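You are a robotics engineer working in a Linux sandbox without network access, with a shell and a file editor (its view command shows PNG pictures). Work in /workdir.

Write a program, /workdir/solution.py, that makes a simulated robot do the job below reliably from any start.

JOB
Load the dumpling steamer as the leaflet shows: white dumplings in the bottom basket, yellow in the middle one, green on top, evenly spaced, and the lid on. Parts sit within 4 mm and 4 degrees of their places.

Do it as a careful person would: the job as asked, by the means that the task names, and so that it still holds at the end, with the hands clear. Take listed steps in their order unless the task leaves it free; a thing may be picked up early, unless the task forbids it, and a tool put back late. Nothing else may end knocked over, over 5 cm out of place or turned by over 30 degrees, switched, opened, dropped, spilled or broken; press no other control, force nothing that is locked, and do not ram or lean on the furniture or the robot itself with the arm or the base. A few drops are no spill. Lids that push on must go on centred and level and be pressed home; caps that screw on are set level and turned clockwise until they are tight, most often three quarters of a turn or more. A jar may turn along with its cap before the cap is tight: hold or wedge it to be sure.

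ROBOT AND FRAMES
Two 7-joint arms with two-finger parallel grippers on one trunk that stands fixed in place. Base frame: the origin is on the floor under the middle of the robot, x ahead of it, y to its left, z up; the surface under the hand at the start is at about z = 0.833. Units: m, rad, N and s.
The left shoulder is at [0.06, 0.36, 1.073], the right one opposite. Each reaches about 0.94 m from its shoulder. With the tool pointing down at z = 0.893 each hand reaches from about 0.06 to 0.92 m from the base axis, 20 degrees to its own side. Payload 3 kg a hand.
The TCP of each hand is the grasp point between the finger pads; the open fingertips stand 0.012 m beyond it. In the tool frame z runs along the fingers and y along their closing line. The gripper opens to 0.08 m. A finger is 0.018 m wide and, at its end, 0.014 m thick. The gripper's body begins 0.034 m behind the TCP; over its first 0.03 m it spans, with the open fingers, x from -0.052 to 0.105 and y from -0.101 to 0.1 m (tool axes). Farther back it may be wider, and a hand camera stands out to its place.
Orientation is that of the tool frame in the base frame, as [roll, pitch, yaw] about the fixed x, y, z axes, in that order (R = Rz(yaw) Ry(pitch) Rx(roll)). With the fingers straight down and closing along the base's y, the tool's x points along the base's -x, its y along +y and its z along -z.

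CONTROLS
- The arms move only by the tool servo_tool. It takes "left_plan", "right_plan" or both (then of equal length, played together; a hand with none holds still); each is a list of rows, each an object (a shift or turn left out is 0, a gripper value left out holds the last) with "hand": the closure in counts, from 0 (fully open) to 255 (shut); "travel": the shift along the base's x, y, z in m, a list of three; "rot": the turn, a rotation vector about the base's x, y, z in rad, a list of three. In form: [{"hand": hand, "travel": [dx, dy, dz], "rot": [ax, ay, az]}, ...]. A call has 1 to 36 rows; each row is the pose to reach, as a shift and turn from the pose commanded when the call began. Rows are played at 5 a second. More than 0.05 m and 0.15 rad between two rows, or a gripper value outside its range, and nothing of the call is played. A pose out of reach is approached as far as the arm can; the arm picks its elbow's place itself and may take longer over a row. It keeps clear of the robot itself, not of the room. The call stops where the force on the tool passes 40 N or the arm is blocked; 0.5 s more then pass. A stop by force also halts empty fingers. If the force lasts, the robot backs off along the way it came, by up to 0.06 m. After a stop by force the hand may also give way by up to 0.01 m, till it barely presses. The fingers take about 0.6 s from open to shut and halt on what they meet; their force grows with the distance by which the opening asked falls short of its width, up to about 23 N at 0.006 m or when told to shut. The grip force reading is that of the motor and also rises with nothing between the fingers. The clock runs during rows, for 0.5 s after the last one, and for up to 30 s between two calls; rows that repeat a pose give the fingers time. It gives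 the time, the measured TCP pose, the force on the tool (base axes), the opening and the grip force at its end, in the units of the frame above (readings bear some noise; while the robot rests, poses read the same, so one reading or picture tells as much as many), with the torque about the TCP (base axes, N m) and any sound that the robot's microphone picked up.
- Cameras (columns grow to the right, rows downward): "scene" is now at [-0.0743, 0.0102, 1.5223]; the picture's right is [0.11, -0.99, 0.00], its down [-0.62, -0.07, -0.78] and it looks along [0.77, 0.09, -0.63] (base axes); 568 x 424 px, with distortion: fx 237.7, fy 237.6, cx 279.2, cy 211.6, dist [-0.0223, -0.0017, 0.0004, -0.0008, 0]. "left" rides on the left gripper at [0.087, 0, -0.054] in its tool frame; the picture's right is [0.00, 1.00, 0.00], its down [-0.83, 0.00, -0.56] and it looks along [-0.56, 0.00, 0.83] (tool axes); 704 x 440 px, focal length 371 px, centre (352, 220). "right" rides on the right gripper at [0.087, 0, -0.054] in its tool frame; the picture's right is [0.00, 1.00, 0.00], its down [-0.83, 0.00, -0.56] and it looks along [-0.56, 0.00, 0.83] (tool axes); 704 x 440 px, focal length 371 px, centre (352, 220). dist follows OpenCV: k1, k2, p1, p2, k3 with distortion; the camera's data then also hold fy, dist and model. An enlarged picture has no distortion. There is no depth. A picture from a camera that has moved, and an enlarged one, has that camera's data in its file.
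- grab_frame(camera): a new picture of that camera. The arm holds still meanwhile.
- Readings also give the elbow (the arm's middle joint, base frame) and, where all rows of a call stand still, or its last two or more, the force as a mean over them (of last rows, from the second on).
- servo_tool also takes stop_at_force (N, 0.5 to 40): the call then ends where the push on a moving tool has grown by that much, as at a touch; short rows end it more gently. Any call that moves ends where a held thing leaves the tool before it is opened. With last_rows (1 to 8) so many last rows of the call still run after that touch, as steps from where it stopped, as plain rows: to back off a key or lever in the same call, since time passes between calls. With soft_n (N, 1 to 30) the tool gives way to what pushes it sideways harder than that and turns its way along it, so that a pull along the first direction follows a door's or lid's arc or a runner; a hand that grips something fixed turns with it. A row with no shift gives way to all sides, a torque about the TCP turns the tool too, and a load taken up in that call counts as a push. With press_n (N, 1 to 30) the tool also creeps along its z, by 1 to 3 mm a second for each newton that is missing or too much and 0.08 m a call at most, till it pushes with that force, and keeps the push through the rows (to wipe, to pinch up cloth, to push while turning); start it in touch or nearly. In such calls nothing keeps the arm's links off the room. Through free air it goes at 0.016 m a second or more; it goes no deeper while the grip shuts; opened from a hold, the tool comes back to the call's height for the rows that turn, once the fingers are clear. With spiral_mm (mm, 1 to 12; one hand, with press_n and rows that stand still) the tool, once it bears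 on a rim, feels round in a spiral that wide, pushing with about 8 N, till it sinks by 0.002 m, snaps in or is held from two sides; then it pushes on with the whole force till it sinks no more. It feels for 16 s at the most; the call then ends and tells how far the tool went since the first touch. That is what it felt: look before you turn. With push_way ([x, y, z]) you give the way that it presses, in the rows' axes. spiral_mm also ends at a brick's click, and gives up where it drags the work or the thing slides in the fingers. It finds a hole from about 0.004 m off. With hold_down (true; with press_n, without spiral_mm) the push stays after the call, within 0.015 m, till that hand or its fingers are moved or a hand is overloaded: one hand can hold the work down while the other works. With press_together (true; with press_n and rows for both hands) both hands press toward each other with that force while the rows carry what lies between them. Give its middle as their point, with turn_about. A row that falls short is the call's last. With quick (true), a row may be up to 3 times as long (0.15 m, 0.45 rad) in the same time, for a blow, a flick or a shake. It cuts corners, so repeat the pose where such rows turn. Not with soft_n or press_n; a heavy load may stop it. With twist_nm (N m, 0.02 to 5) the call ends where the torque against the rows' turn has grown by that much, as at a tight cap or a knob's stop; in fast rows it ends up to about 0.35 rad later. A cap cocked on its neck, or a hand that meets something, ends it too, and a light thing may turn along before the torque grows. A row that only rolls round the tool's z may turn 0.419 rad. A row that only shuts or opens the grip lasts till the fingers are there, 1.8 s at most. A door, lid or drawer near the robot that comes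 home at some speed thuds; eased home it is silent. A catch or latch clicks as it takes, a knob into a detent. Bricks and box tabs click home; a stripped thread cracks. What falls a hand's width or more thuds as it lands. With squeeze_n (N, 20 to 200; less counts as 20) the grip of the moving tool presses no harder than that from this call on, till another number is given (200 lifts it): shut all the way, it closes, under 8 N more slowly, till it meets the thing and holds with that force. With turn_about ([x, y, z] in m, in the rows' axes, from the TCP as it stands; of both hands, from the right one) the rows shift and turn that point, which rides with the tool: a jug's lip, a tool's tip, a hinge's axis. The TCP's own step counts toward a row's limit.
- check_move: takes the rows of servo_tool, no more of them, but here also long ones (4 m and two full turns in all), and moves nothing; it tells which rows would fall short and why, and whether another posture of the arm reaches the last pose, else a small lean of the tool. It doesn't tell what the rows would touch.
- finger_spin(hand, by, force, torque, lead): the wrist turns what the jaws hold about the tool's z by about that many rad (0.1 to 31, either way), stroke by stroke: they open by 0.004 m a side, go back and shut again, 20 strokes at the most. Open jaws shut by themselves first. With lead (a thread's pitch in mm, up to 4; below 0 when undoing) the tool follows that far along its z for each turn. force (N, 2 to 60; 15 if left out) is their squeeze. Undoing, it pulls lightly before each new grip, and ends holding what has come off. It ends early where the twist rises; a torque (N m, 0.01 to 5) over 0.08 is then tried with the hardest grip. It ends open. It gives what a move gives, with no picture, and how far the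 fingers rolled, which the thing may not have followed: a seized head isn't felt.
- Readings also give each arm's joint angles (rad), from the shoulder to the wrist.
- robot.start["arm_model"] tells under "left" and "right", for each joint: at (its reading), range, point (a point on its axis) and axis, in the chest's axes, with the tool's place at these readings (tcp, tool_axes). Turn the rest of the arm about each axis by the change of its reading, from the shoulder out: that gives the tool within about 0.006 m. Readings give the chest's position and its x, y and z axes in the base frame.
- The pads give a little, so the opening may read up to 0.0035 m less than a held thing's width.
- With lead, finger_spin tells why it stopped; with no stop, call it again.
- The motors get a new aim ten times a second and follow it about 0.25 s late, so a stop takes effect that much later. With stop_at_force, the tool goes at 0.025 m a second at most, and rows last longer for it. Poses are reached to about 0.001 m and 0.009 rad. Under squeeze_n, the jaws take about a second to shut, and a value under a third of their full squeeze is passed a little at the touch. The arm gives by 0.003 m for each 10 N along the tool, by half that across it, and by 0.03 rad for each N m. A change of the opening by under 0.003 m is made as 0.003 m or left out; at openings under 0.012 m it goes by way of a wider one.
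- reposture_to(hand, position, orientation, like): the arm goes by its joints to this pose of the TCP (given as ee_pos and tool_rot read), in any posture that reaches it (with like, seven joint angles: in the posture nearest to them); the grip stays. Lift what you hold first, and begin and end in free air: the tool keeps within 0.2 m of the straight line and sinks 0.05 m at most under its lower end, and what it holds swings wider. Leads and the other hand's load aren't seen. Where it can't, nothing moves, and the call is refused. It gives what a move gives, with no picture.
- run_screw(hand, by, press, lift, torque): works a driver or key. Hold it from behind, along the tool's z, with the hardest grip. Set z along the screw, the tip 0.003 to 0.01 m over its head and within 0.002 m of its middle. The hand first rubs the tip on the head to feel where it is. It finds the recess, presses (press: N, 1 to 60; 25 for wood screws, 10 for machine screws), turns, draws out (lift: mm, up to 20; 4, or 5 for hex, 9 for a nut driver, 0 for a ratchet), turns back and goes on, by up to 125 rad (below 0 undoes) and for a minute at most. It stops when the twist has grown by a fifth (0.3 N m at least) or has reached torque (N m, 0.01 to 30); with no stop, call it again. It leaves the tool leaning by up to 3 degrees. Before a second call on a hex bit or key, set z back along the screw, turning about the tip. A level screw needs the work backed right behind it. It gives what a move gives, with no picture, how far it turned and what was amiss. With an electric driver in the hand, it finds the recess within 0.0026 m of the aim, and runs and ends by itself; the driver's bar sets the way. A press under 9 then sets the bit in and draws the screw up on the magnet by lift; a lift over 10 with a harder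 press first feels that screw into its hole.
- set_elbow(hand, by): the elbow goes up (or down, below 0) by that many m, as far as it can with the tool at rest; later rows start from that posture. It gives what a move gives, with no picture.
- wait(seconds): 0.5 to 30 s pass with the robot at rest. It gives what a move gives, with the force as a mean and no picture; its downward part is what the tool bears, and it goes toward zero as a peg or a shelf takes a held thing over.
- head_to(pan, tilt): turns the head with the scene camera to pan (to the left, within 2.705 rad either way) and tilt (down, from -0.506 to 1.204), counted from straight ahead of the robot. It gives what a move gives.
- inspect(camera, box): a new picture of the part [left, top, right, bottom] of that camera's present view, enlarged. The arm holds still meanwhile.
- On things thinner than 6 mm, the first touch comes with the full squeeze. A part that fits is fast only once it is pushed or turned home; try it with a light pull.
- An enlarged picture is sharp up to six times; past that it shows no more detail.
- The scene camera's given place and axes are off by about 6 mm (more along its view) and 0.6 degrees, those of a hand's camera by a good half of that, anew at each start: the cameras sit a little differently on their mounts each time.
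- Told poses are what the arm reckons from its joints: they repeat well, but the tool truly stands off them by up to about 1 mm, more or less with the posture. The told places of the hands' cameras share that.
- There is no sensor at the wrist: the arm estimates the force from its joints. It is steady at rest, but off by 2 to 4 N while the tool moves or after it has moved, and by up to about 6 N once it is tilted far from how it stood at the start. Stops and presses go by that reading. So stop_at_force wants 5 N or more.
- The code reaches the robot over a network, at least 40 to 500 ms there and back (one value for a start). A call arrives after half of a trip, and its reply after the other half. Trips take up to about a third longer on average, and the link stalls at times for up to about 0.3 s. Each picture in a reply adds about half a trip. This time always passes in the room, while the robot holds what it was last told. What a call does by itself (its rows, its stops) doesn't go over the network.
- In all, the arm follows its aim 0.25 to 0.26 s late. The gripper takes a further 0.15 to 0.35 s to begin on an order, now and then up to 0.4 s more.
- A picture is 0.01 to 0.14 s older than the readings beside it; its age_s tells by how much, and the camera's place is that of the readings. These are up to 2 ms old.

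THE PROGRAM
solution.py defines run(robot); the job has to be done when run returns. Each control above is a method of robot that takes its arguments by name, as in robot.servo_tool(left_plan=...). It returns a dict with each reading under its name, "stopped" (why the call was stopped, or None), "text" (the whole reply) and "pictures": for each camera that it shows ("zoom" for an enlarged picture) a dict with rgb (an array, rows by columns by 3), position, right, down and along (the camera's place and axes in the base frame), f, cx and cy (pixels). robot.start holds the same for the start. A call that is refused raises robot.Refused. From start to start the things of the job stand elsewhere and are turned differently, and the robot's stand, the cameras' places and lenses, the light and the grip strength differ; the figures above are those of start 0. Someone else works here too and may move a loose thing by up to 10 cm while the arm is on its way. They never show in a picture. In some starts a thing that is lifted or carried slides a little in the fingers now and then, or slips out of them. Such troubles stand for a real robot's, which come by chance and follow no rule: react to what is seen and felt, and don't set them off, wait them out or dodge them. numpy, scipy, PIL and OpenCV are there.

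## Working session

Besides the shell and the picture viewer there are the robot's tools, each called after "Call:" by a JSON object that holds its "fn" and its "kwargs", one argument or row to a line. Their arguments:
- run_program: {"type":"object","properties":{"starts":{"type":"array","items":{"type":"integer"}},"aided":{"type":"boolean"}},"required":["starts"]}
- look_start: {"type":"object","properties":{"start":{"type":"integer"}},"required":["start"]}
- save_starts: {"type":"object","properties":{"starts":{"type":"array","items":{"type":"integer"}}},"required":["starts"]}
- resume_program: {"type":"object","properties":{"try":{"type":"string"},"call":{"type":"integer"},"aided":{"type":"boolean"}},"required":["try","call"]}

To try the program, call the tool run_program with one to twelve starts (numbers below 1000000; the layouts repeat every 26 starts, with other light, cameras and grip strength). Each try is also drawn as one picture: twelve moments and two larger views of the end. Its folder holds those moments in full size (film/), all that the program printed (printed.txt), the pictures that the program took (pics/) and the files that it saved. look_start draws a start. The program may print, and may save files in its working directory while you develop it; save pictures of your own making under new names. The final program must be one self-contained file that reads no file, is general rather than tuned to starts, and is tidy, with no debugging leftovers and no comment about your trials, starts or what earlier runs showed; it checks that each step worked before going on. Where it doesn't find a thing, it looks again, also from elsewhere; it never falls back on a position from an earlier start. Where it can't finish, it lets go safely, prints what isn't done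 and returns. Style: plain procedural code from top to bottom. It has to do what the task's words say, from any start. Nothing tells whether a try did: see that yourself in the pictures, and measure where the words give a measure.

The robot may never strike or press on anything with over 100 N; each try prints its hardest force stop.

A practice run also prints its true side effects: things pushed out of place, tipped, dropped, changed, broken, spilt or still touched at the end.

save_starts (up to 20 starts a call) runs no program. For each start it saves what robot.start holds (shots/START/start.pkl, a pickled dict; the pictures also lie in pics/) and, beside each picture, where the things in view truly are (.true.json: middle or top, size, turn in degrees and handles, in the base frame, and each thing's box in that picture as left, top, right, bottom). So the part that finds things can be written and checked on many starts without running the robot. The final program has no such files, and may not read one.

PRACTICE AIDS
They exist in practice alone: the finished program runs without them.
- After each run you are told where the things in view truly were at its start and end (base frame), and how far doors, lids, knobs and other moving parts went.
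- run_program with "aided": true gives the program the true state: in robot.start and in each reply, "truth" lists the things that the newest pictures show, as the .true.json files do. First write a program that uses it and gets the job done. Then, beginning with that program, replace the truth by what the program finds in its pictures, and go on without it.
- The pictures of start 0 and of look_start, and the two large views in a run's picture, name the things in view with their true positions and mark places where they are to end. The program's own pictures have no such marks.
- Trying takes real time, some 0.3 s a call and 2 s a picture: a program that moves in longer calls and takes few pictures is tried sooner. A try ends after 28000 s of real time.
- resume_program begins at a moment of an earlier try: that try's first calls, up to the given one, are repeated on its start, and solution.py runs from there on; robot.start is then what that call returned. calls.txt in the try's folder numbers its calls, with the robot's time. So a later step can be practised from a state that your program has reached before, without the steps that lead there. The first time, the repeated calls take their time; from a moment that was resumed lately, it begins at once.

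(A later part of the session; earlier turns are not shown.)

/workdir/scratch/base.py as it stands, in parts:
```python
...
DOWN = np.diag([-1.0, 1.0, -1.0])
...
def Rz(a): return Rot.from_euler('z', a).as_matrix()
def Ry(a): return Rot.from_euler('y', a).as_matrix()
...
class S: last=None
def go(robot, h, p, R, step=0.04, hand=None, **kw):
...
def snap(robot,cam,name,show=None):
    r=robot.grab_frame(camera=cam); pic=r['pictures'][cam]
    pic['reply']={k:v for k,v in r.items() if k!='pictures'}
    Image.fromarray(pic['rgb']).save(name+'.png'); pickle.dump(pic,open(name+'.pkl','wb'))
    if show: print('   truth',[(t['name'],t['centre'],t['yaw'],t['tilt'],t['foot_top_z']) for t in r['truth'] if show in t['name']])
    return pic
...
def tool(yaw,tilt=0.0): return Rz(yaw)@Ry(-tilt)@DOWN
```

View /workdir/scratch/m1.png

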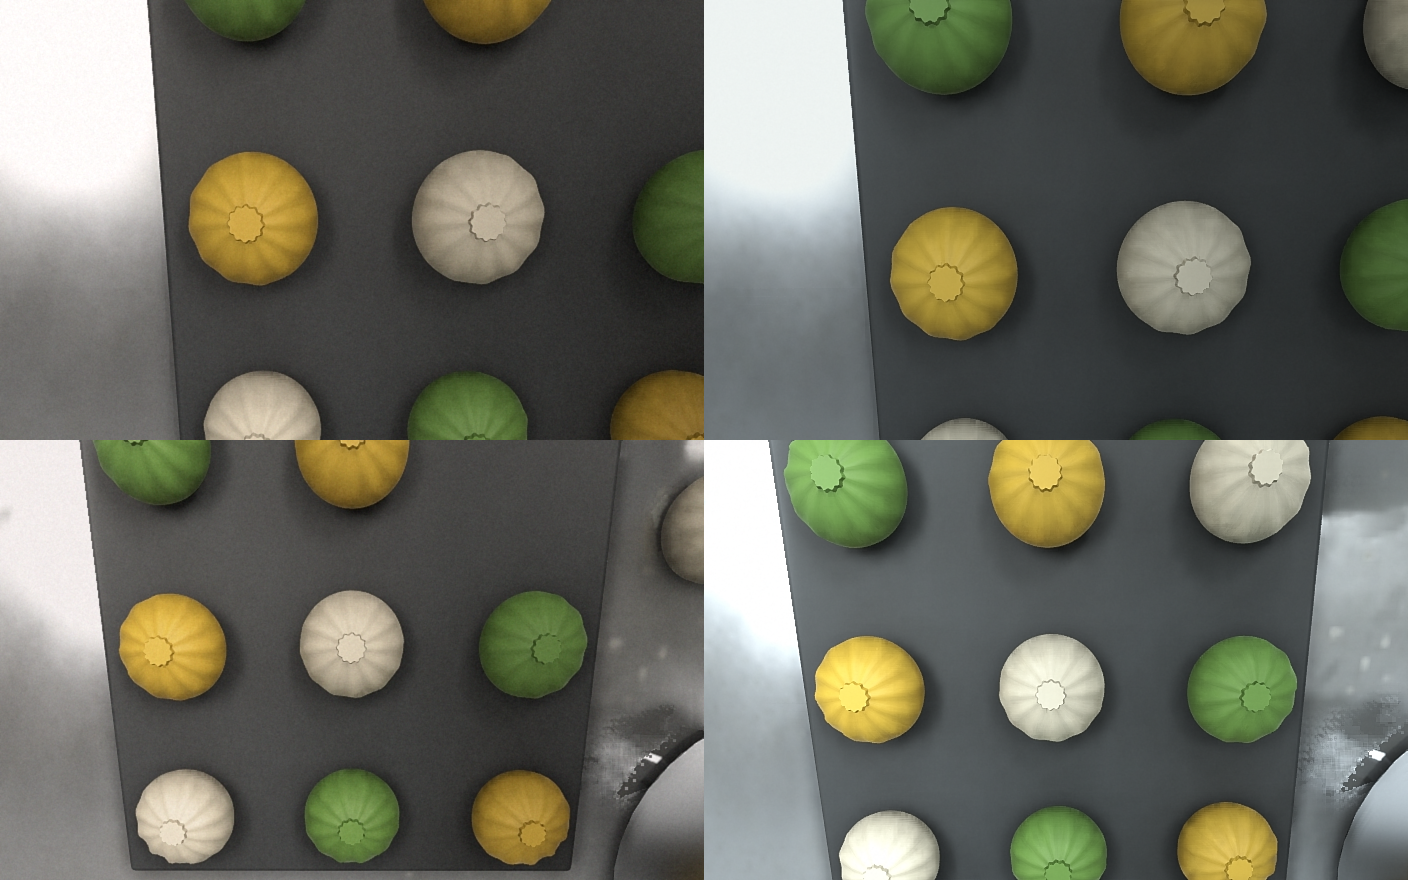

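```bash
cd /workdir && cat scratch/base.py > solution.py; cat >> solution.py <<'E'
def run(robot):
    S.last=robot.start
    h='right'
    def g(cs,**kw):
        r=robot.servo_tool(right_plan=[{'hand':c} for c in cs],**kw); S.last=r
        return '%.1f/%.1f%s'%(r[h+'_opening']*1000,r[h+'_finger_force'],'!' if r['stopped'] else '')
    ds=[t for t in robot.start['truth'] if 'dumpling' in t['name'] and 'board' not in t['name'] and t['centre'][2]>0.853]
    ds.sort(key=lambda t:t['centre'][1])
    modes=[('145',[145],{}),('148',[148],{}),('ramp148',[120,125,130,135,140,144,148,148,148],{}),('two',[135,135,135,146],{}),('sq148',[148],{'squeeze_n':20}),('sq151',[151],{'squeeze_n':20})]
    for t,(name,cs,kw) in zip(ds,modes):
        x,y,_=t['centre']; z=0.841+0.018
        g([110])
        go(robot,h,[x,y,0.91],DOWN)
        go(robot,h,[x,y,z],DOWN,step=0.02)
        out=[]
        for k in range(24):
            out.append(g(cs,**kw))
            g([115])
        print('MODE',name,' '.join(out))
        g([110])
        go(robot,h,[x,y,0.91],DOWN)
E
```

```text
(no output)
```

Call:
{"fn": "run_program", "kwargs": {
  "starts": [15,8],
  "aided": true
}}

```text
start 15: the program ran to its end; ended at 425 s after 318 calls; force stops 0; side effects: ds green2 broken; picture: runs/010_start15/film.png
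truly, at the start (base frame, m): bamboo basket middle [0.665, 0.23, 0.861], turned -90.0 degrees; white dumpling middle [0.617, -0.059, 0.855], turned -89.0 degrees; white dumpling middle [0.683, -0.124, 0.855], turned -49.0 degrees; white dumpling middle [0.75, -0.189, 0.855], turned -9.0 degrees; bamboo basket middle [0.84, 0.23, 0.861], turned -55.0 degrees; yellow dumpling middle [0.617, -0.125, 0.855], turned -89.0 degrees; yellow dumpling middle [0.684, -0.19, 0.855], turned -49.0 degrees; yellow dumpling middle [0.749, -0.057, 0.855], turned -9.0 degrees; bamboo basket middle [0.766, 0.386, 0.861], turned -20.0 degrees; green dumpling middle [0.618, -0.191, 0.855], turned -89.0 degrees; green dumpling middle [0.683, -0.058, 0.855], turned -49.0 degrees; green dumpling middle [0.749, -0.123, 0.855], turned -9.0 degrees; bamboo lid middle [0.893, -0.203, 0.854], turned 105.0 degrees; steamer pot middle [0.76, 0.065, 0.868], turned 0.0 degrees; dumpling board middle [0.683, -0.124, 0.837], turned -89.0 degrees
truly, at the end (base frame, m): bamboo basket middle [0.665, 0.23, 0.861], turned -90.0 degrees; white dumpling middle [0.617, -0.059, 0.855], turned -89.0 degrees; white dumpling middle [0.683, -0.124, 0.855], turned -50.0 degrees; white dumpling middle [0.751, -0.189, 0.855], turned -9.0 degrees; bamboo basket middle [0.84, 0.23, 0.861], turned -55.0 degrees; yellow dumpling middle [0.618, -0.126, 0.855], turned -89.0 degrees; yellow dumpling middle [0.684, -0.191, 0.855], turned -51.0 degrees; yellow dumpling middle [0.749, -0.057, 0.855], turned -9.0 degrees; bamboo basket middle [0.766, 0.386, 0.861], turned -20.0 degrees; green dumpling middle [0.618, -0.191, 0.855], turned -89.0 degrees; green dumpling middle [0.683, -0.058, 0.855], turned -49.0 degrees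; green dumpling middle [0.75, -0.123, 0.855], turned -10.0 degrees; bamboo lid middle [0.893, -0.203, 0.854], turned 105.0 degrees; dumpling board middle [0.683, -0.124, 0.837], turned -89.0 degrees; steamer pot middle [0.76, 0.065, 0.868], turned 0.0 degrees; steamer leaflet middle [1.092, 0.155, 0.966], turned -92.0 degrees
19   0.859] -> [0.683, -0.1905, 0.8586] [3.141, 0.0, -3.14] None [] 65.7
MODE 148 34.1/2.2 34.1/2.4 33.6/1.2! 33.4/0.0! 34.3/1.5 34.1/2.6 34.3/2.5 34.1/2.5 33.6/8.2 33.8/1.0 33.4/6.7 33.8/1.8 32.6/22.8! 34.1/1.4 28.6/12.2! 33.8/2.1 28.6/12.7! 33.8/1.6 33.6/1.1! 34.3/1.6 33.6/1.7 34.3/1.1 33.8/2.0 30.7/17.0!
right go [ 0.684 -0.19   0.91 ] -> [0.6837, -0.1901, 0.9094] [3.141, 0.002, -3.14] None [] 124.1
right go [ 0.75  -0.189  0.91 ] -> [0.7505, -0.189, 0.9101] [-3.142, -0.002, -3.14] None [] 125.9
right go [ 0.75  -0.189  0.859] -> [0.7499, -0.1885, 0.8599] [3.142, 0.002, -3.14] None [] 127.1
MODE ramp148 33.8/1.6 33.8/1.5 33.8/2.3 33.8/1.6 33.8/1.6 33.8/1.4 33.8/1.5 33.8/1.9 33.6/1.4! 33.6/1.7! 33.6/1.8! 33.6/1.5! 33.6/1.8! 33.6/1.6! 33.6/1.8! 33.6/2.0! 33.6/1.6! 33.6/2.1! 33.8/2.2 33.8/1.8 33.6/1.8! 33.8/1.6 33.8/2.0 33.6/1.6!
right go [ 0.75  -0.189  0.91 ] -> [0.7501, -0.1884, 0.9102] [3.14, 0.0, -3.139] None [] 216.0
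right go [ 0.617 -0.125  0.91 ] -> [0.6164, -0.1252, 0.9091] [3.142, 0.004, -3.142] None [] 218.3
right go [ 0.617 -0.125  0.859] -> [0.6176, -0.1252, 0.8603] [3.142, 0.0, -3.14] None [] 219.5
MODE two 34.3/1.8! 34.1/1.0! 34.6/1.4 34.1/2.0! 34.6/1.2 34.3/1.7! 34.8/1.5 34.1/1.4! 34.6/1.6 33.8/1.1! 34.3/1.4 28.6/11.0! 34.3/0.7 28.3/11.3 34.3/1.0! 29.0/11.4 33.1/2.6 34.3/1.2 32.9/1.7 34.3/1.2! 34.6/1.2 33.4/1.6 31.9/3.4 34.3/1.0
right go [ 0.617 -0.125  0.91 ] -> [0.6165, -0.1247, 0.9092] [-3.14, -0.003, -3.14] None [] 302.8
right go [ 0.683 -0.124  0.91 ] -> [0.683, -0.1239, 0.9106] [-3.14, 0.0, -3.138] None [] 304.6
right go [ 0.683 -0.124  0.859] -> [0.6832, -0.124, 0.8591] [-3.14, 0.002, 3.135] None [] 305.8
MODE sq148 34.1/2.3 34.1/2.6 34.1/3.0 33.8/2.3 34.1/3.2 33.8/1.8 33.6/3.2 33.8/2.7 34.1/2.0 34.3/3.6 34.1/2.6 34.3/3.6 34.3/2.9 34.6/4.1 34.3/3.1 34.3/2.7 34.1/2.7 34.6/1.9 34.3/2.3 34.1/8.8 34.3/3.5 34.6/3.9 34.1/3.2 34.3/3.7
right go [ 0.683 -0.124  0.91 ] -> [0.683, -0.1249, 0.9094] [3.135, 0.004, -3.138] None [] 362.8
right go [ 0.749 -0.123  0.91 ] -> [0.7492, -0.1229, 0.9101] [-3.14, -0.004, 3.136] None [] 364.6
right go [ 0.749 -0.123  0.859] -> [0.749, -0.1227, 0.8589] [-3.14, -0.002, -3.136] None [] 365.8
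MODE sq151 32.6/2.6! 33.1/2.0 27.6/12.6! 31.4/2.1 32.6/0.7 32.9/0.9 31.4/2.3 32.6/0.9 32.9/0.5 31.2/2.6 31.7/2.7 32.6/0.6 32.9/0.8 31.2/1.9 32.6/1.0 32.9/1.0 32.6/0.5 32.6/1.4 32.9/0.5 31.7/2.5 31.4/2.6 32.6/0.9 33.1/0.1 31.2/1.5
right go [ 0.749 -0.123  0.91 ] -> [0.7488, -0.1229, 0.91] [-3.138, 0.0, 3.138] None [] 425.1

start 8: the program ran to its end; ended at 487 s after 318 calls; force stops 0; side effects: ds yellow0 broken; picture: runs/010_start8/film.png
truly, at the start (base frame, m): bamboo basket middle [0.665, 0.18, 0.861], turned -90.0 degrees; white dumpling middle [0.632, -0.162, 0.855], turned -99.0 degrees; white dumpling middle [0.688, -0.237, 0.855], turned -59.0 degrees; white dumpling middle [0.743, -0.312, 0.855], turned -19.0 degrees; bamboo basket middle [0.84, 0.18, 0.861], turned -55.0 degrees; yellow dumpling middle [0.622, -0.227, 0.855], turned -99.0 degrees; yellow dumpling middle [0.678, -0.302, 0.855], turned -59.0 degrees; yellow dumpling middle [0.763, -0.182, 0.855], turned -19.0 degrees; bamboo basket middle [0.752, 0.333, 0.861], turned -20.0 degrees; green dumpling middle [0.613, -0.292, 0.855], turned -99.0 degrees; green dumpling middle [0.698, -0.172, 0.855], turned -59.0 degrees; green dumpling middle [0.753, -0.247, 0.855], turned -19.0 degrees; bamboo lid middle [0.903, -0.223, 0.854], turned -78.0 degrees; steamer pot middle [0.76, 0.015, 0.868], turned 0.0 degrees; dumpling board middle [0.688, -0.237, 0.837], turned -99.0 degrees
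truly, at the end (base frame, m): bamboo basket middle [0.665, 0.18, 0.861], turned -90.0 degrees; white dumpling middle [0.632, -0.162, 0.855], turned -99.0 degrees; white dumpling middle [0.688, -0.238, 0.855], turned -57.0 degrees; white dumpling middle [0.743, -0.312, 0.855], turned -19.0 degrees; bamboo basket middle [0.84, 0.18, 0.861], turned -55.0 degrees; yellow dumpling middle [0.623, -0.227, 0.855], turned -99.0 degrees; yellow dumpling middle [0.678, -0.302, 0.855], turned -58.0 degrees; yellow dumpling middle [0.763, -0.182, 0.855], turned -19.0 degrees; bamboo basket middle [0.752, 0.333, 0.861], turned -20.0 degrees; green dumpling middle [0.613, -0.293, 0.855], turned -99.0 degrees; green dumpling middle [0.698, -0.172, 0.855], turned -59.0 degrees; green dumpling middle [0.753, -0.247, 0.855], turned -19.0 degrees; bamboo lid middle [0.903, -0.223, 0.854], turned -78.0 degrees; dumpling board middle [0.688, -0.237, 0.837], turned -99.0 degrees; steamer pot middle [0.76, 0.015, 0.868], turned 0.0 degrees
truly, parts that move: middle fridge door turns from 0 (shut) to 105 (open) degrees: 0 at the start, 0 to 0 on the way, 0 at the end
.6783, -0.3019, 0.8593] [3.141, -0.001, -3.142] None [] 75.1
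MODE 148 32.8/2.9! 33.1/2.7! 33.1/2.4! 32.8/2.7! 33.1/2.6! 33.8/2.4 32.9/3.4! 32.9/2.9! 31.7/4.6! 33.3/3.3 32.9/2.5! 33.3/3.8 33.8/2.3 32.9/2.3! 31.7/4.8! 33.5/3.6 33.8/2.3 33.1/2.6! 33.1/2.2! 32.9/2.7! 33.1/2.4! 33.8/2.0 32.9/3.4! 32.9/2.8!
right go [ 0.678 -0.302  0.91 ] -> [0.678, -0.302, 0.9098] [3.141, -0.003, -3.142] None [] 139.9
right go [ 0.613 -0.292  0.91 ] -> [0.613, -0.2917, 0.91] [-3.142, 0.004, -3.141] None [] 141.9
right go [ 0.613 -0.292  0.859] -> [0.6129, -0.2925, 0.8589] [3.141, 0.0, -3.141] None [] 143.2
MODE ramp148 33.8/1.6 33.5/1.5! 33.1/2.3! 33.8/1.5 33.8/1.5 32.9/3.0! 33.8/1.9 33.8/1.5 33.8/1.3 33.7/2.1! 33.8/1.5 32.8/2.2! 33.8/1.6! 33.8/1.8 32.8/2.7 33.8/1.1! 33.8/2.0 32.6/2.3! 32.6/2.6! 33.8/1.3! 32.9/2.3! 33.8/1.4 33.8/1.9 33.8/1.9
right go [ 0.613 -0.292  0.91 ] -> [0.6126, -0.2924, 0.91] [3.141, 0.003, 3.141] None [] 235.3
right go [ 0.753 -0.247  0.91 ] -> [0.753, -0.2468, 0.9098] [-3.142, -0.005, 3.139] None [] 237.7
right go [ 0.753 -0.247  0.859] -> [0.753, -0.2466, 0.8586] [3.141, -0.002, 3.14] None [] 238.9
MODE two 34.4/1.5 33.8/1.6! 34.4/1.8 33.3/2.6! 33.3/2.5! 33.8/1.7! 34.4/1.0 33.5/1.9! 33.5/2.7! 33.8/2.0! 34.4/1.8! 33.7/2.3! 34.2/1.7! 33.3/2.5! 33.3/2.0! 33.8/1.3! 34.4/1.3 33.7/2.2! 34.2/1.2! 28.3/11.9! 34.4/0.8 32.9/2.2 34.2/0.7! 32.9/1.8
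right go [ 0.753 -0.247  0.91 ] -> [0.7529, -0.247, 0.9094] [3.14, 0.0, 3.14] None [] 324.2
right go [ 0.688 -0.237  0.91 ] -> [0.6874, -0.2368, 0.9102] [3.142, 0.004, 3.14] None [] 326.1
right go [ 0.688 -0.237  0.859] -> [0.6878, -0.237, 0.8586] [3.142, -0.004, -3.135] None [] 327.5
MODE sq148 33.8/1.9 33.8/2.6 32.8/3.0! 33.8/2.0 32.9/3.1! 32.9/2.8! 33.8/1.3 32.9/3.3! 32.9/3.3! 32.9/3.0! 32.9/2.8! 32.9/3.3! 33.8/2.1 32.9/2.9! 32.9/3.4! 34.0/2.3 27.9/13.8! 29.7/18.2 33.8/1.0 33.7/0.4 32.6/2.8 33.7/1.1 33.7/0.1 33.5/1.0
right go [ 0.688 -0.237  0.91 ] -> [0.6881, -0.2371, 0.9088] [3.141, 0.0, 3.14] None [] 396.4
right go [ 0.622 -0.227  0.91 ] -> [0.6224, -0.2268, 0.91] [3.141, 0.003, 3.14] None [] 398.4
right go [ 0.622 -0.227  0.859] -> [0.6217, -0.2269, 0.8594] [-3.141, -0.003, -3.137] None [] 399.7
MODE sq151 27.2/13.5! 32.2/0.2 32.6/0.6 33.8/0.0 32.9/0.6 31.0/2.3 32.9/0.6 31.0/2.1 32.9/0.5 33.8/0.1 32.9/0.6 33.8/0.1 32.6/1.0 32.8/0.8 32.9/1.0 32.6/1.2 33.1/1.3 32.4/0.9 32.9/1.0 32.4/0.8 32.8/1.1 33.1/0.5 33.8/0.0 33.1/0.7
right go [ 0.622 -0.227  0.91 ] -> [0.6215, -0.227, 0.91] [-3.14, 0.0, -3.136] None [] 486.6
```

```bash
cd /workdir && for s in 15 8; do grep MODE runs/010_start$s/printed.txt; echo; done; sed -n 1,60p runs/010_start15/calls.txt | tr '\n' ';'
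```

```text
MODE 145 34.6/1.0 35.0/1.4 34.3/2.4 34.6/1.4 35.0/1.4 33.8/1.7! 33.8/2.2! 33.8/2.4! 34.3/2.0 34.6/1.5 35.0/1.6 34.1/1.4! 34.6/1.1 28.8/10.6! 34.8/1.3 33.6/2.0 33.6/2.2 34.8/1.1 34.6/0.7 33.6/2.6 34.6/0.8 33.1/4.3 34.8/0.9 33.6/2.2
MODE 148 34.1/2.2 34.1/2.4 33.6/1.2! 33.4/0.0! 34.3/1.5 34.1/2.6 34.3/2.5 34.1/2.5 33.6/8.2 33.8/1.0 33.4/6.7 33.8/1.8 32.6/22.8! 34.1/1.4 28.6/12.2! 33.8/2.1 28.6/12.7! 33.8/1.6 33.6/1.1! 34.3/1.6 33.6/1.7 34.3/1.1 33.8/2.0 30.7/17.0!
MODE ramp148 33.8/1.6 33.8/1.5 33.8/2.3 33.8/1.6 33.8/1.6 33.8/1.4 33.8/1.5 33.8/1.9 33.6/1.4! 33.6/1.7! 33.6/1.8! 33.6/1.5! 33.6/1.8! 33.6/1.6! 33.6/1.8! 33.6/2.0! 33.6/1.6! 33.6/2.1! 33.8/2.2 33.8/1.8 33.6/1.8! 33.8/1.6 33.8/2.0 33.6/1.6!
MODE two 34.3/1.8! 34.1/1.0! 34.6/1.4 34.1/2.0! 34.6/1.2 34.3/1.7! 34.8/1.5 34.1/1.4! 34.6/1.6 33.8/1.1! 34.3/1.4 28.6/11.0! 34.3/0.7 28.3/11.3 34.3/1.0! 29.0/11.4 33.1/2.6 34.3/1.2 32.9/1.7 34.3/1.2! 34.6/1.2 33.4/1.6 31.9/3.4 34.3/1.0
MODE sq148 34.1/2.3 34.1/2.6 34.1/3.0 33.8/2.3 34.1/3.2 33.8/1.8 33.6/3.2 33.8/2.7 34.1/2.0 34.3/3.6 34.1/2.6 34.3/3.6 34.3/2.9 34.6/4.1 34.3/3.1 34.3/2.7 34.1/2.7 34.6/1.9 34.3/2.3 34.1/8.8 34.3/3.5 34.6/3.9 34.1/3.2 34.3/3.7
MODE sq151 32.6/2.6! 33.1/2.0 27.6/12.6! 31.4/2.1 32.6/0.7 32.9/0.9 31.4/2.3 32.6/0.9 32.9/0.5 31.2/2.6 31.7/2.7 32.6/0.6 32.9/0.8 31.2/1.9 32.6/1.0 32.9/1.0 32.6/0.5 32.6/1.4 32.9/0.5 31.7/2.5 31.4/2.6 32.6/0.9 33.1/0.1 31.2/1.5

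MODE 145 34.4/1.2! 34.0/2.1! 34.0/1.7! 34.4/1.6! 34.0/1.8! 33.8/1.6! 33.8/2.0! 33.8/2.0! 33.8/2.1! 33.8/1.8! 34.0/1.8! 34.0/1.8! 34.0/1.7! 34.4/1.6! 34.0/2.2! 33.7/1.9! 34.0/0.9! 34.4/1.4! 33.8/1.3! 33.8/2.2! 33.8/1.4! 33.8/1.8! 33.8/1.8! 33.7/1.7!
MODE 148 32.8/2.9! 33.1/2.7! 33.1/2.4! 32.8/2.7! 33.1/2.6! 33.8/2.4 32.9/3.4! 32.9/2.9! 31.7/4.6! 33.3/3.3 32.9/2.5! 33.3/3.8 33.8/2.3 32.9/2.3! 31.7/4.8! 33.5/3.6 33.8/2.3 33.1/2.6! 33.1/2.2! 32.9/2.7! 33.1/2.4! 33.8/2.0 32.9/3.4! 32.9/2.8!
MODE ramp148 33.8/1.6 33.5/1.5! 33.1/2.3! 33.8/1.5 33.8/1.5 32.9/3.0! 33.8/1.9 33.8/1.5 33.8/1.3 33.7/2.1! 33.8/1.5 32.8/2.2! 33.8/1.6! 33.8/1.8 32.8/2.7 33.8/1.1! 33.8/2.0 32.6/2.3! 32.6/2.6! 33.8/1.3! 32.9/2.3! 33.8/1.4 33.8/1.9 33.8/1.9
MODE two 34.4/1.5 33.8/1.6! 34.4/1.8 33.3/2.6! 33.3/2.5! 33.8/1.7! 34.4/1.0 33.5/1.9! 33.5/2.7! 33.8/2.0! 34.4/1.8! 33.7/2.3! 34.2/1.7! 33.3/2.5! 33.3/2.0! 33.8/1.3! 34.4/1.3 33.7/2.2! 34.2/1.2! 28.3/11.9! 34.4/0.8 32.9/2.2 34.2/0.7! 32.9/1.8
MODE sq148 33.8/1.9 33.8/2.6 32.8/3.0! 33.8/2.0 32.9/3.1! 32.9/2.8! 33.8/1.3 32.9/3.3! 32.9/3.3! 32.9/3.0! 32.9/2.8! 32.9/3.3! 33.8/2.1 32.9/2.9! 32.9/3.4! 34.0/2.3 27.9/13.8! 29.7/18.2 33.8/1.0 33.7/0.4 32.6/2.8 33.7/1.1 33.7/0.1 33.5/1.0
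MODE sq151 27.2/13.5! 32.2/0.2 32.6/0.6 33.8/0.0 32.9/0.6 31.0/2.3 32.9/0.6 31.0/2.1 32.9/0.5 33.8/0.1 32.9/0.6 33.8/0.1 32.6/1.0 32.8/0.8 32.9/1.0 32.6/1.2 33.1/1.3 32.4/0.9 32.9/1.0 32.4/0.8 32.8/1.1 33.1/0.5 33.8/0.0 33.1/0.7

1 1.2 s servo_tool;2 3.4 s servo_tool;3 4.6 s servo_tool;4 5.6 s servo_tool;5 6.8 s servo_tool;6 7.8 s servo_tool;7 9.1 s servo_tool;8 10.1 s servo_tool;9 11.3 s servo_tool;10 12.3 s servo_tool;11 13.3 s servo_tool;12 14.5 s servo_tool;13 15.7 s servo_tool;14 17.1 s servo_tool;15 18.4 s servo_tool;16 19.7 s servo_tool;17 20.9 s servo_tool;18 22.3 s servo_tool;19 23.5 s servo_tool;20 24.5 s servo_tool;21 25.6 s servo_tool;22 26.6 s servo_tool;23 27.6 s servo_tool;24 28.6 s servo_tool;25 29.8 s servo_tool;26 31.1 s servo_tool;27 32.1 s servo_tool;28 33.3 s servo_tool;29 34.3 s servo_tool;30 35.9 s servo_tool;31 36.7 s servo_tool;32 37.8 s servo_tool;33 38.8 s servo_tool;34 40.2 s servo_tool;35 41.4 s servo_tool;36 42.4 s servo_tool;37 43.4 s servo_tool;38 44.6 s servo_tool;39 45.6 s servo_tool;40 47.5 s servo_tool;41 48.8 s servo_tool;42 49.8 s servo_tool;43 51.2 s servo_tool;44 52.4 s servo_tool;45 53.6 s servo_tool;46 54.6 s servo_tool;47 55.8 s servo_tool;48 57.0 s servo_tool;49 58.2 s servo_tool;50 59.5 s servo_tool;51 60.7 s servo_tool;52 61.5 s servo_tool;53 62.6 s servo_tool;54 63.5 s servo_tool;55 64.5 s servo_tool;56 65.7 s servo_tool;57 66.9 s servo_tool;58 68.1 s servo_tool;59 69.3 s servo_tool;60 70.5 s servo_tool;
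```

```bash
cd /workdir && cat scratch/base.py > solution.py; cat >> solution.py <<'E'
def run(robot):
    S.last=robot.start
    h='left'
    def g(ws,**kw):
        r=robot.servo_tool(left_plan=[{'hand':255*(1-w/80)} for w in ws],**kw); S.last=r
        return '%.1f/%.1f%s'%(r[h+'_opening']*1000,r[h+'_finger_force'],'!' if r['stopped'] else '')
    def w():
        r=robot.wait(seconds=0.5); return '%.1f/%.1f'%(r[h+'_opening']*1000,r[h+'_finger_force'])
    for d in (0.5,0.9,1.1,1.3,1.5,1.7,2.0,2.5,2.9,3.2):
        g([45]); a=g([37]); print('AIR 37 ->',37-d,':',a,g([37-d]),w(),w(),g([37-d]))
    g([45]); print('STEPS',[(round(x,1),g([x])) for x in np.arange(40,30,-0.5)])
    for e in (35.5,35,34.5,34,33.5,33,32.5):
        g([45]); print('RAMP',e,g(list(np.arange(42,e,-1.0))+[e]),w())
    t=[t for t in robot.start['truth'] if 'lid' in t['name']][0]
    h='right'
    def g(ws,**kw):
        r=robot.servo_tool(right_plan=[{'hand':255*(1-w/80)} for w in ws],**kw); S.last=r
        return '%.1f/%.1f%s'%(r[h+'_opening']*1000,r[h+'_finger_force'],'!' if r['stopped'] else '')
    x,y,_=t['centre']
    R=tool(0.2,0.5)
    g([40])
    go(robot,h,[x-0.1,y,1.0],tool(0.2-1.5,0))
    go(robot,h,[x-0.1,y,1.0],tool(0.2-3.0,0))
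    R=Rz(0.2)@Ry(-0.5)@Rz(np.pi)@DOWN
    go(robot,h,[x,y,0.95],R)
    snap(robot,h,'lid_hover')
    go(robot,h,[x,y,0.874],R,step=0.02)
    snap(robot,h,'lid_at')
    for e in (25,24.5,24,23.5,23,22.5,22,21.5,21,20,18):
        g([32]); print('KNOB',e,g([e]),w(),w())
    g([0])
    go(robot,h,[x,y,0.95],R,step=0.02)
    snap(robot,h,'lid_held','lid')
    go(robot,h,[x,y,0.875],R,step=0.02)
    g([40])
    go(robot,h,[x,y,0.95],R,step=0.02)
E
```

```text
(no output)
```

Call:
{"fn": "run_program", "kwargs": {
  "starts": [15],
  "aided": true
}}

```text
start 15: the program ran to its end; ended at 180 s after 159 calls; force stops 0; side effects: none; picture: runs/011_start15/film.png
truly, at the start (base frame, m): bamboo basket middle [0.665, 0.23, 0.861], turned -90.0 degrees; white dumpling middle [0.617, -0.059, 0.855], turned -89.0 degrees; white dumpling middle [0.683, -0.124, 0.855], turned -49.0 degrees; white dumpling middle [0.75, -0.189, 0.855], turned -9.0 degrees; bamboo basket middle [0.84, 0.23, 0.861], turned -55.0 degrees; yellow dumpling middle [0.617, -0.125, 0.855], turned -89.0 degrees; yellow dumpling middle [0.684, -0.19, 0.855], turned -49.0 degrees; yellow dumpling middle [0.749, -0.057, 0.855], turned -9.0 degrees; bamboo basket middle [0.766, 0.386, 0.861], turned -20.0 degrees; green dumpling middle [0.618, -0.191, 0.855], turned -89.0 degrees; green dumpling middle [0.683, -0.058, 0.855], turned -49.0 degrees; green dumpling middle [0.749, -0.123, 0.855], turned -9.0 degrees; bamboo lid middle [0.893, -0.203, 0.854], turned 105.0 degrees; steamer pot middle [0.76, 0.065, 0.868], turned 0.0 degrees; dumpling board middle [0.683, -0.124, 0.837], turned -89.0 degrees
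truly, at the end (base frame, m): bamboo basket middle [0.665, 0.23, 0.861], turned -90.0 degrees; white dumpling middle [0.617, -0.059, 0.855], turned -89.0 degrees; white dumpling middle [0.683, -0.124, 0.855], turned -49.0 degrees; white dumpling middle [0.75, -0.189, 0.855], turned -9.0 degrees; bamboo basket middle [0.84, 0.23, 0.861], turned -55.0 degrees; yellow dumpling middle [0.617, -0.125, 0.855], turned -89.0 degrees; yellow dumpling middle [0.684, -0.19, 0.855], turned -49.0 degrees; yellow dumpling middle [0.749, -0.057, 0.855], turned -9.0 degrees; bamboo basket middle [0.766, 0.386, 0.861], turned -20.0 degrees; green dumpling middle [0.618, -0.191, 0.855], turned -89.0 degrees; green dumpling middle [0.683, -0.058, 0.855], turned -49.0 degrees; green dumpling middle [0.749, -0.123, 0.855], turned -9.0 degrees; bamboo lid middle [0.893, -0.203, 0.854], turned 105.0 degrees; dumpling board middle [0.683, -0.124, 0.837], turned -89.0 degrees; steamer pot middle [0.76, 0.065, 0.868], turned 0.0 degrees
0.1 37.0/0.1 37.0/0.0 37.0/0.0
AIR 37 -> 35.9 : 37.0/0.0 37.0/0.0 37.0/0.1 37.0/0.1 37.0/0.0
AIR 37 -> 35.7 : 37.0/0.1 37.0/0.0 37.0/0.0 37.0/0.1 37.0/0.0
AIR 37 -> 35.5 : 37.0/0.0 37.0/0.1 37.0/0.1 37.0/0.0 37.0/0.1
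AIR 37 -> 35.3 : 37.0/0.1 37.0/0.1 37.0/0.0 37.0/0.2 37.0/0.1
AIR 37 -> 35.0 : 37.0/0.1 34.1/0.1 34.1/0.1 34.1/0.0 34.1/0.1
AIR 37 -> 34.5 : 37.0/0.0 34.1/0.1 34.1/0.1 34.1/0.0 34.1/0.0
AIR 37 -> 34.1 : 37.0/0.0 34.1/0.0 34.1/0.0 34.1/0.0 34.1/0.1
AIR 37 -> 33.8 : 37.0/0.2 34.1/0.0 34.1/0.1 34.1/0.1 34.1/0.1
STEPS [(np.float64(40.0), '40.1/0.1'), (np.float64(39.5), '40.1/0.1'), (np.float64(39.0), '40.1/0.0'), (np.float64(38.5), '40.1/0.1'), (np.float64(38.0), '37.0/0.0'), (np.float64(37.5), '37.0/0.0'), (np.float64(37.0), '37.0/0.1'), (np.float64(36.5), '37.0/0.1'), (np.float64(36.0), '37.0/0.0'), (np.float64(35.5), '37.0/0.0'), (np.float64(35.0), '34.1/0.1'), (np.float64(34.5), '34.1/0.1'), (np.float64(34.0), '34.1/0.0'), (np.float64(33.5), '34.1/0.1'), (np.float64(33.0), '34.1/0.1'), (np.float64(32.5), '34.1/0.1'), (np.float64(32.0), '31.0/0.0'), (np.float64(31.5), '31.0/0.1'), (np.float64(31.0), '31.0/0.0'), (np.float64(30.5), '31.0/0.1')]
RAMP 35.5 37.0/0.0 37.0/0.1
RAMP 35 34.1/0.0 34.1/0.0
RAMP 34.5 34.1/0.1 34.1/0.1
RAMP 34 35.0/0.0 35.0/0.0
RAMP 33.5 33.8/0.1 33.8/0.0
RAMP 33 31.9/0.1 31.9/0.1
RAMP 32.5 32.9/0.1 32.9/0.1
right go [ 0.793 -0.203  1.   ] -> [0.7925, -0.2021, 0.9998] [3.14, 0.004, 1.841] None [] 120.4
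right go [ 0.793 -0.203  1.   ] -> [0.7927, -0.2031, 1.0] [3.14, 0.0, 0.829] None [] 123.1
right go [ 0.893 -0.203  0.95 ] -> [0.7929, -0.204, 0.9998] [3.14, 0.0, 0.827] None [] 123.9
right go [ 0.893 -0.203  0.874] -> [0.7935, -0.2035, 0.9996] [3.14, -0.009, 0.827] None [] 125.0
KNOB 25 25.0/0.0 25.0/0.0 25.0/0.0
KNOB 24.5 24.0/0.0 24.0/0.0 24.0/0.0
KNOB 24 24.0/0.1 24.0/0.1 24.0/0.0
KNOB 23.5 24.0/0.0 24.0/0.0 24.0/0.0
KNOB 23 23.0/0.0 23.0/0.1 23.0/0.0
KNOB 22.5 22.1/0.0 22.1/0.0 22.1/0.0
KNOB 22 22.1/0.1 22.1/0.1 22.1/0.1
KNOB 21.5 22.1/0.0 22.1/0.1 22.1/0.0
KNOB 21 21.1/0.1 21.1/0.1 21.1/0.0
KNOB 20 19.9/0.1 19.9/0.0 19.9/0.0
KNOB 18 18.0/0.2 18.0/0.0 18.0/0.1
right go [ 0.893 -0.203  0.95 ] -> [0.7935, -0.2039, 0.9997] [3.14, -0.009, 0.827] None [] 176.8
   truth [('bamboo lid', [0.893, -0.203, 0.854], 105.0, 0, [0.833, 0.876])]
right go [ 0.893 -0.203  0.875] -> [0.7934, -0.203, 0.9972] [3.14, -0.007, 0.827] None [] 177.9
right go [ 0.893 -0.203  0.95 ] -> [0.7934, -0.2031, 0.9973] [3.14, -0.007, 0.827] None [] 180.1
```

```bash
cd /workdir && cat scratch/base.py > solution.py; cat >> solution.py <<'E'
def run(robot):
    S.last=robot.start
    h='right'
    def g(ws,**kw):
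        r=robot.servo_tool(right_plan=[{'hand':255*(1-w/80)} for w in ws],**kw); S.last=r
        return '%.1f/%.1f%s'%(r[h+'_opening']*1000,r[h+'_finger_force'],'!' if r['stopped'] else '')
    def mv(zs,**kw):
        r=robot.servo_tool(right_plan=[{'travel':[0,0,z]} for z in zs],**kw); S.last=r
        return '%.1f/%.1f%s(%.1f)'%(r[h+'_opening']*1000,r[h+'_finger_force'],'!' if r['stopped'] else '',r[h+'_wrist_force'][2])
    ds=[t for t in robot.start['truth'] if 'dumpling' in t['name'] and 'board' not in t['name'] and t['centre'][2]>0.853]
    ds.sort(key=lambda t:t['centre'][1])
    modes=[('37>35',37,[35]),('38>36',38,[36]),('ramp',44,[42,40,38.5,37,36,35,34.3]),('44>35',44,[35]),('wedge34',None,None),('ramp+',44,[42,40,38.5,37,36,35,34.3,34.3,34.3,34.3,34.3]),('37>34',37,[34])]
    for t,(name,pre,cs) in zip(ds,modes):
        x,y,_=t['centre']; z=0.841+0.018
        g([46])
        go(robot,h,[x,y,0.91],DOWN)
        go(robot,h,[x,y,z],DOWN,step=0.02)
        out=[]
        if pre is None:
            for k in range(8):
                g([44]); go(robot,h,[x,y,z+0.02],DOWN); g([34])
                out.append(mv(list(-np.arange(1,11)*0.002)))
                out.append(mv([0.01,0.02,0.01,0.001]))
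        else:
            for k in range(30):
                if pre!=44: g([pre])
                out.append(g(cs))
                g([44])
        print('MODE',name,' '.join(out))
        g([46])
        go(robot,h,[x,y,0.91],DOWN)
E
```

```text
(no output)
```

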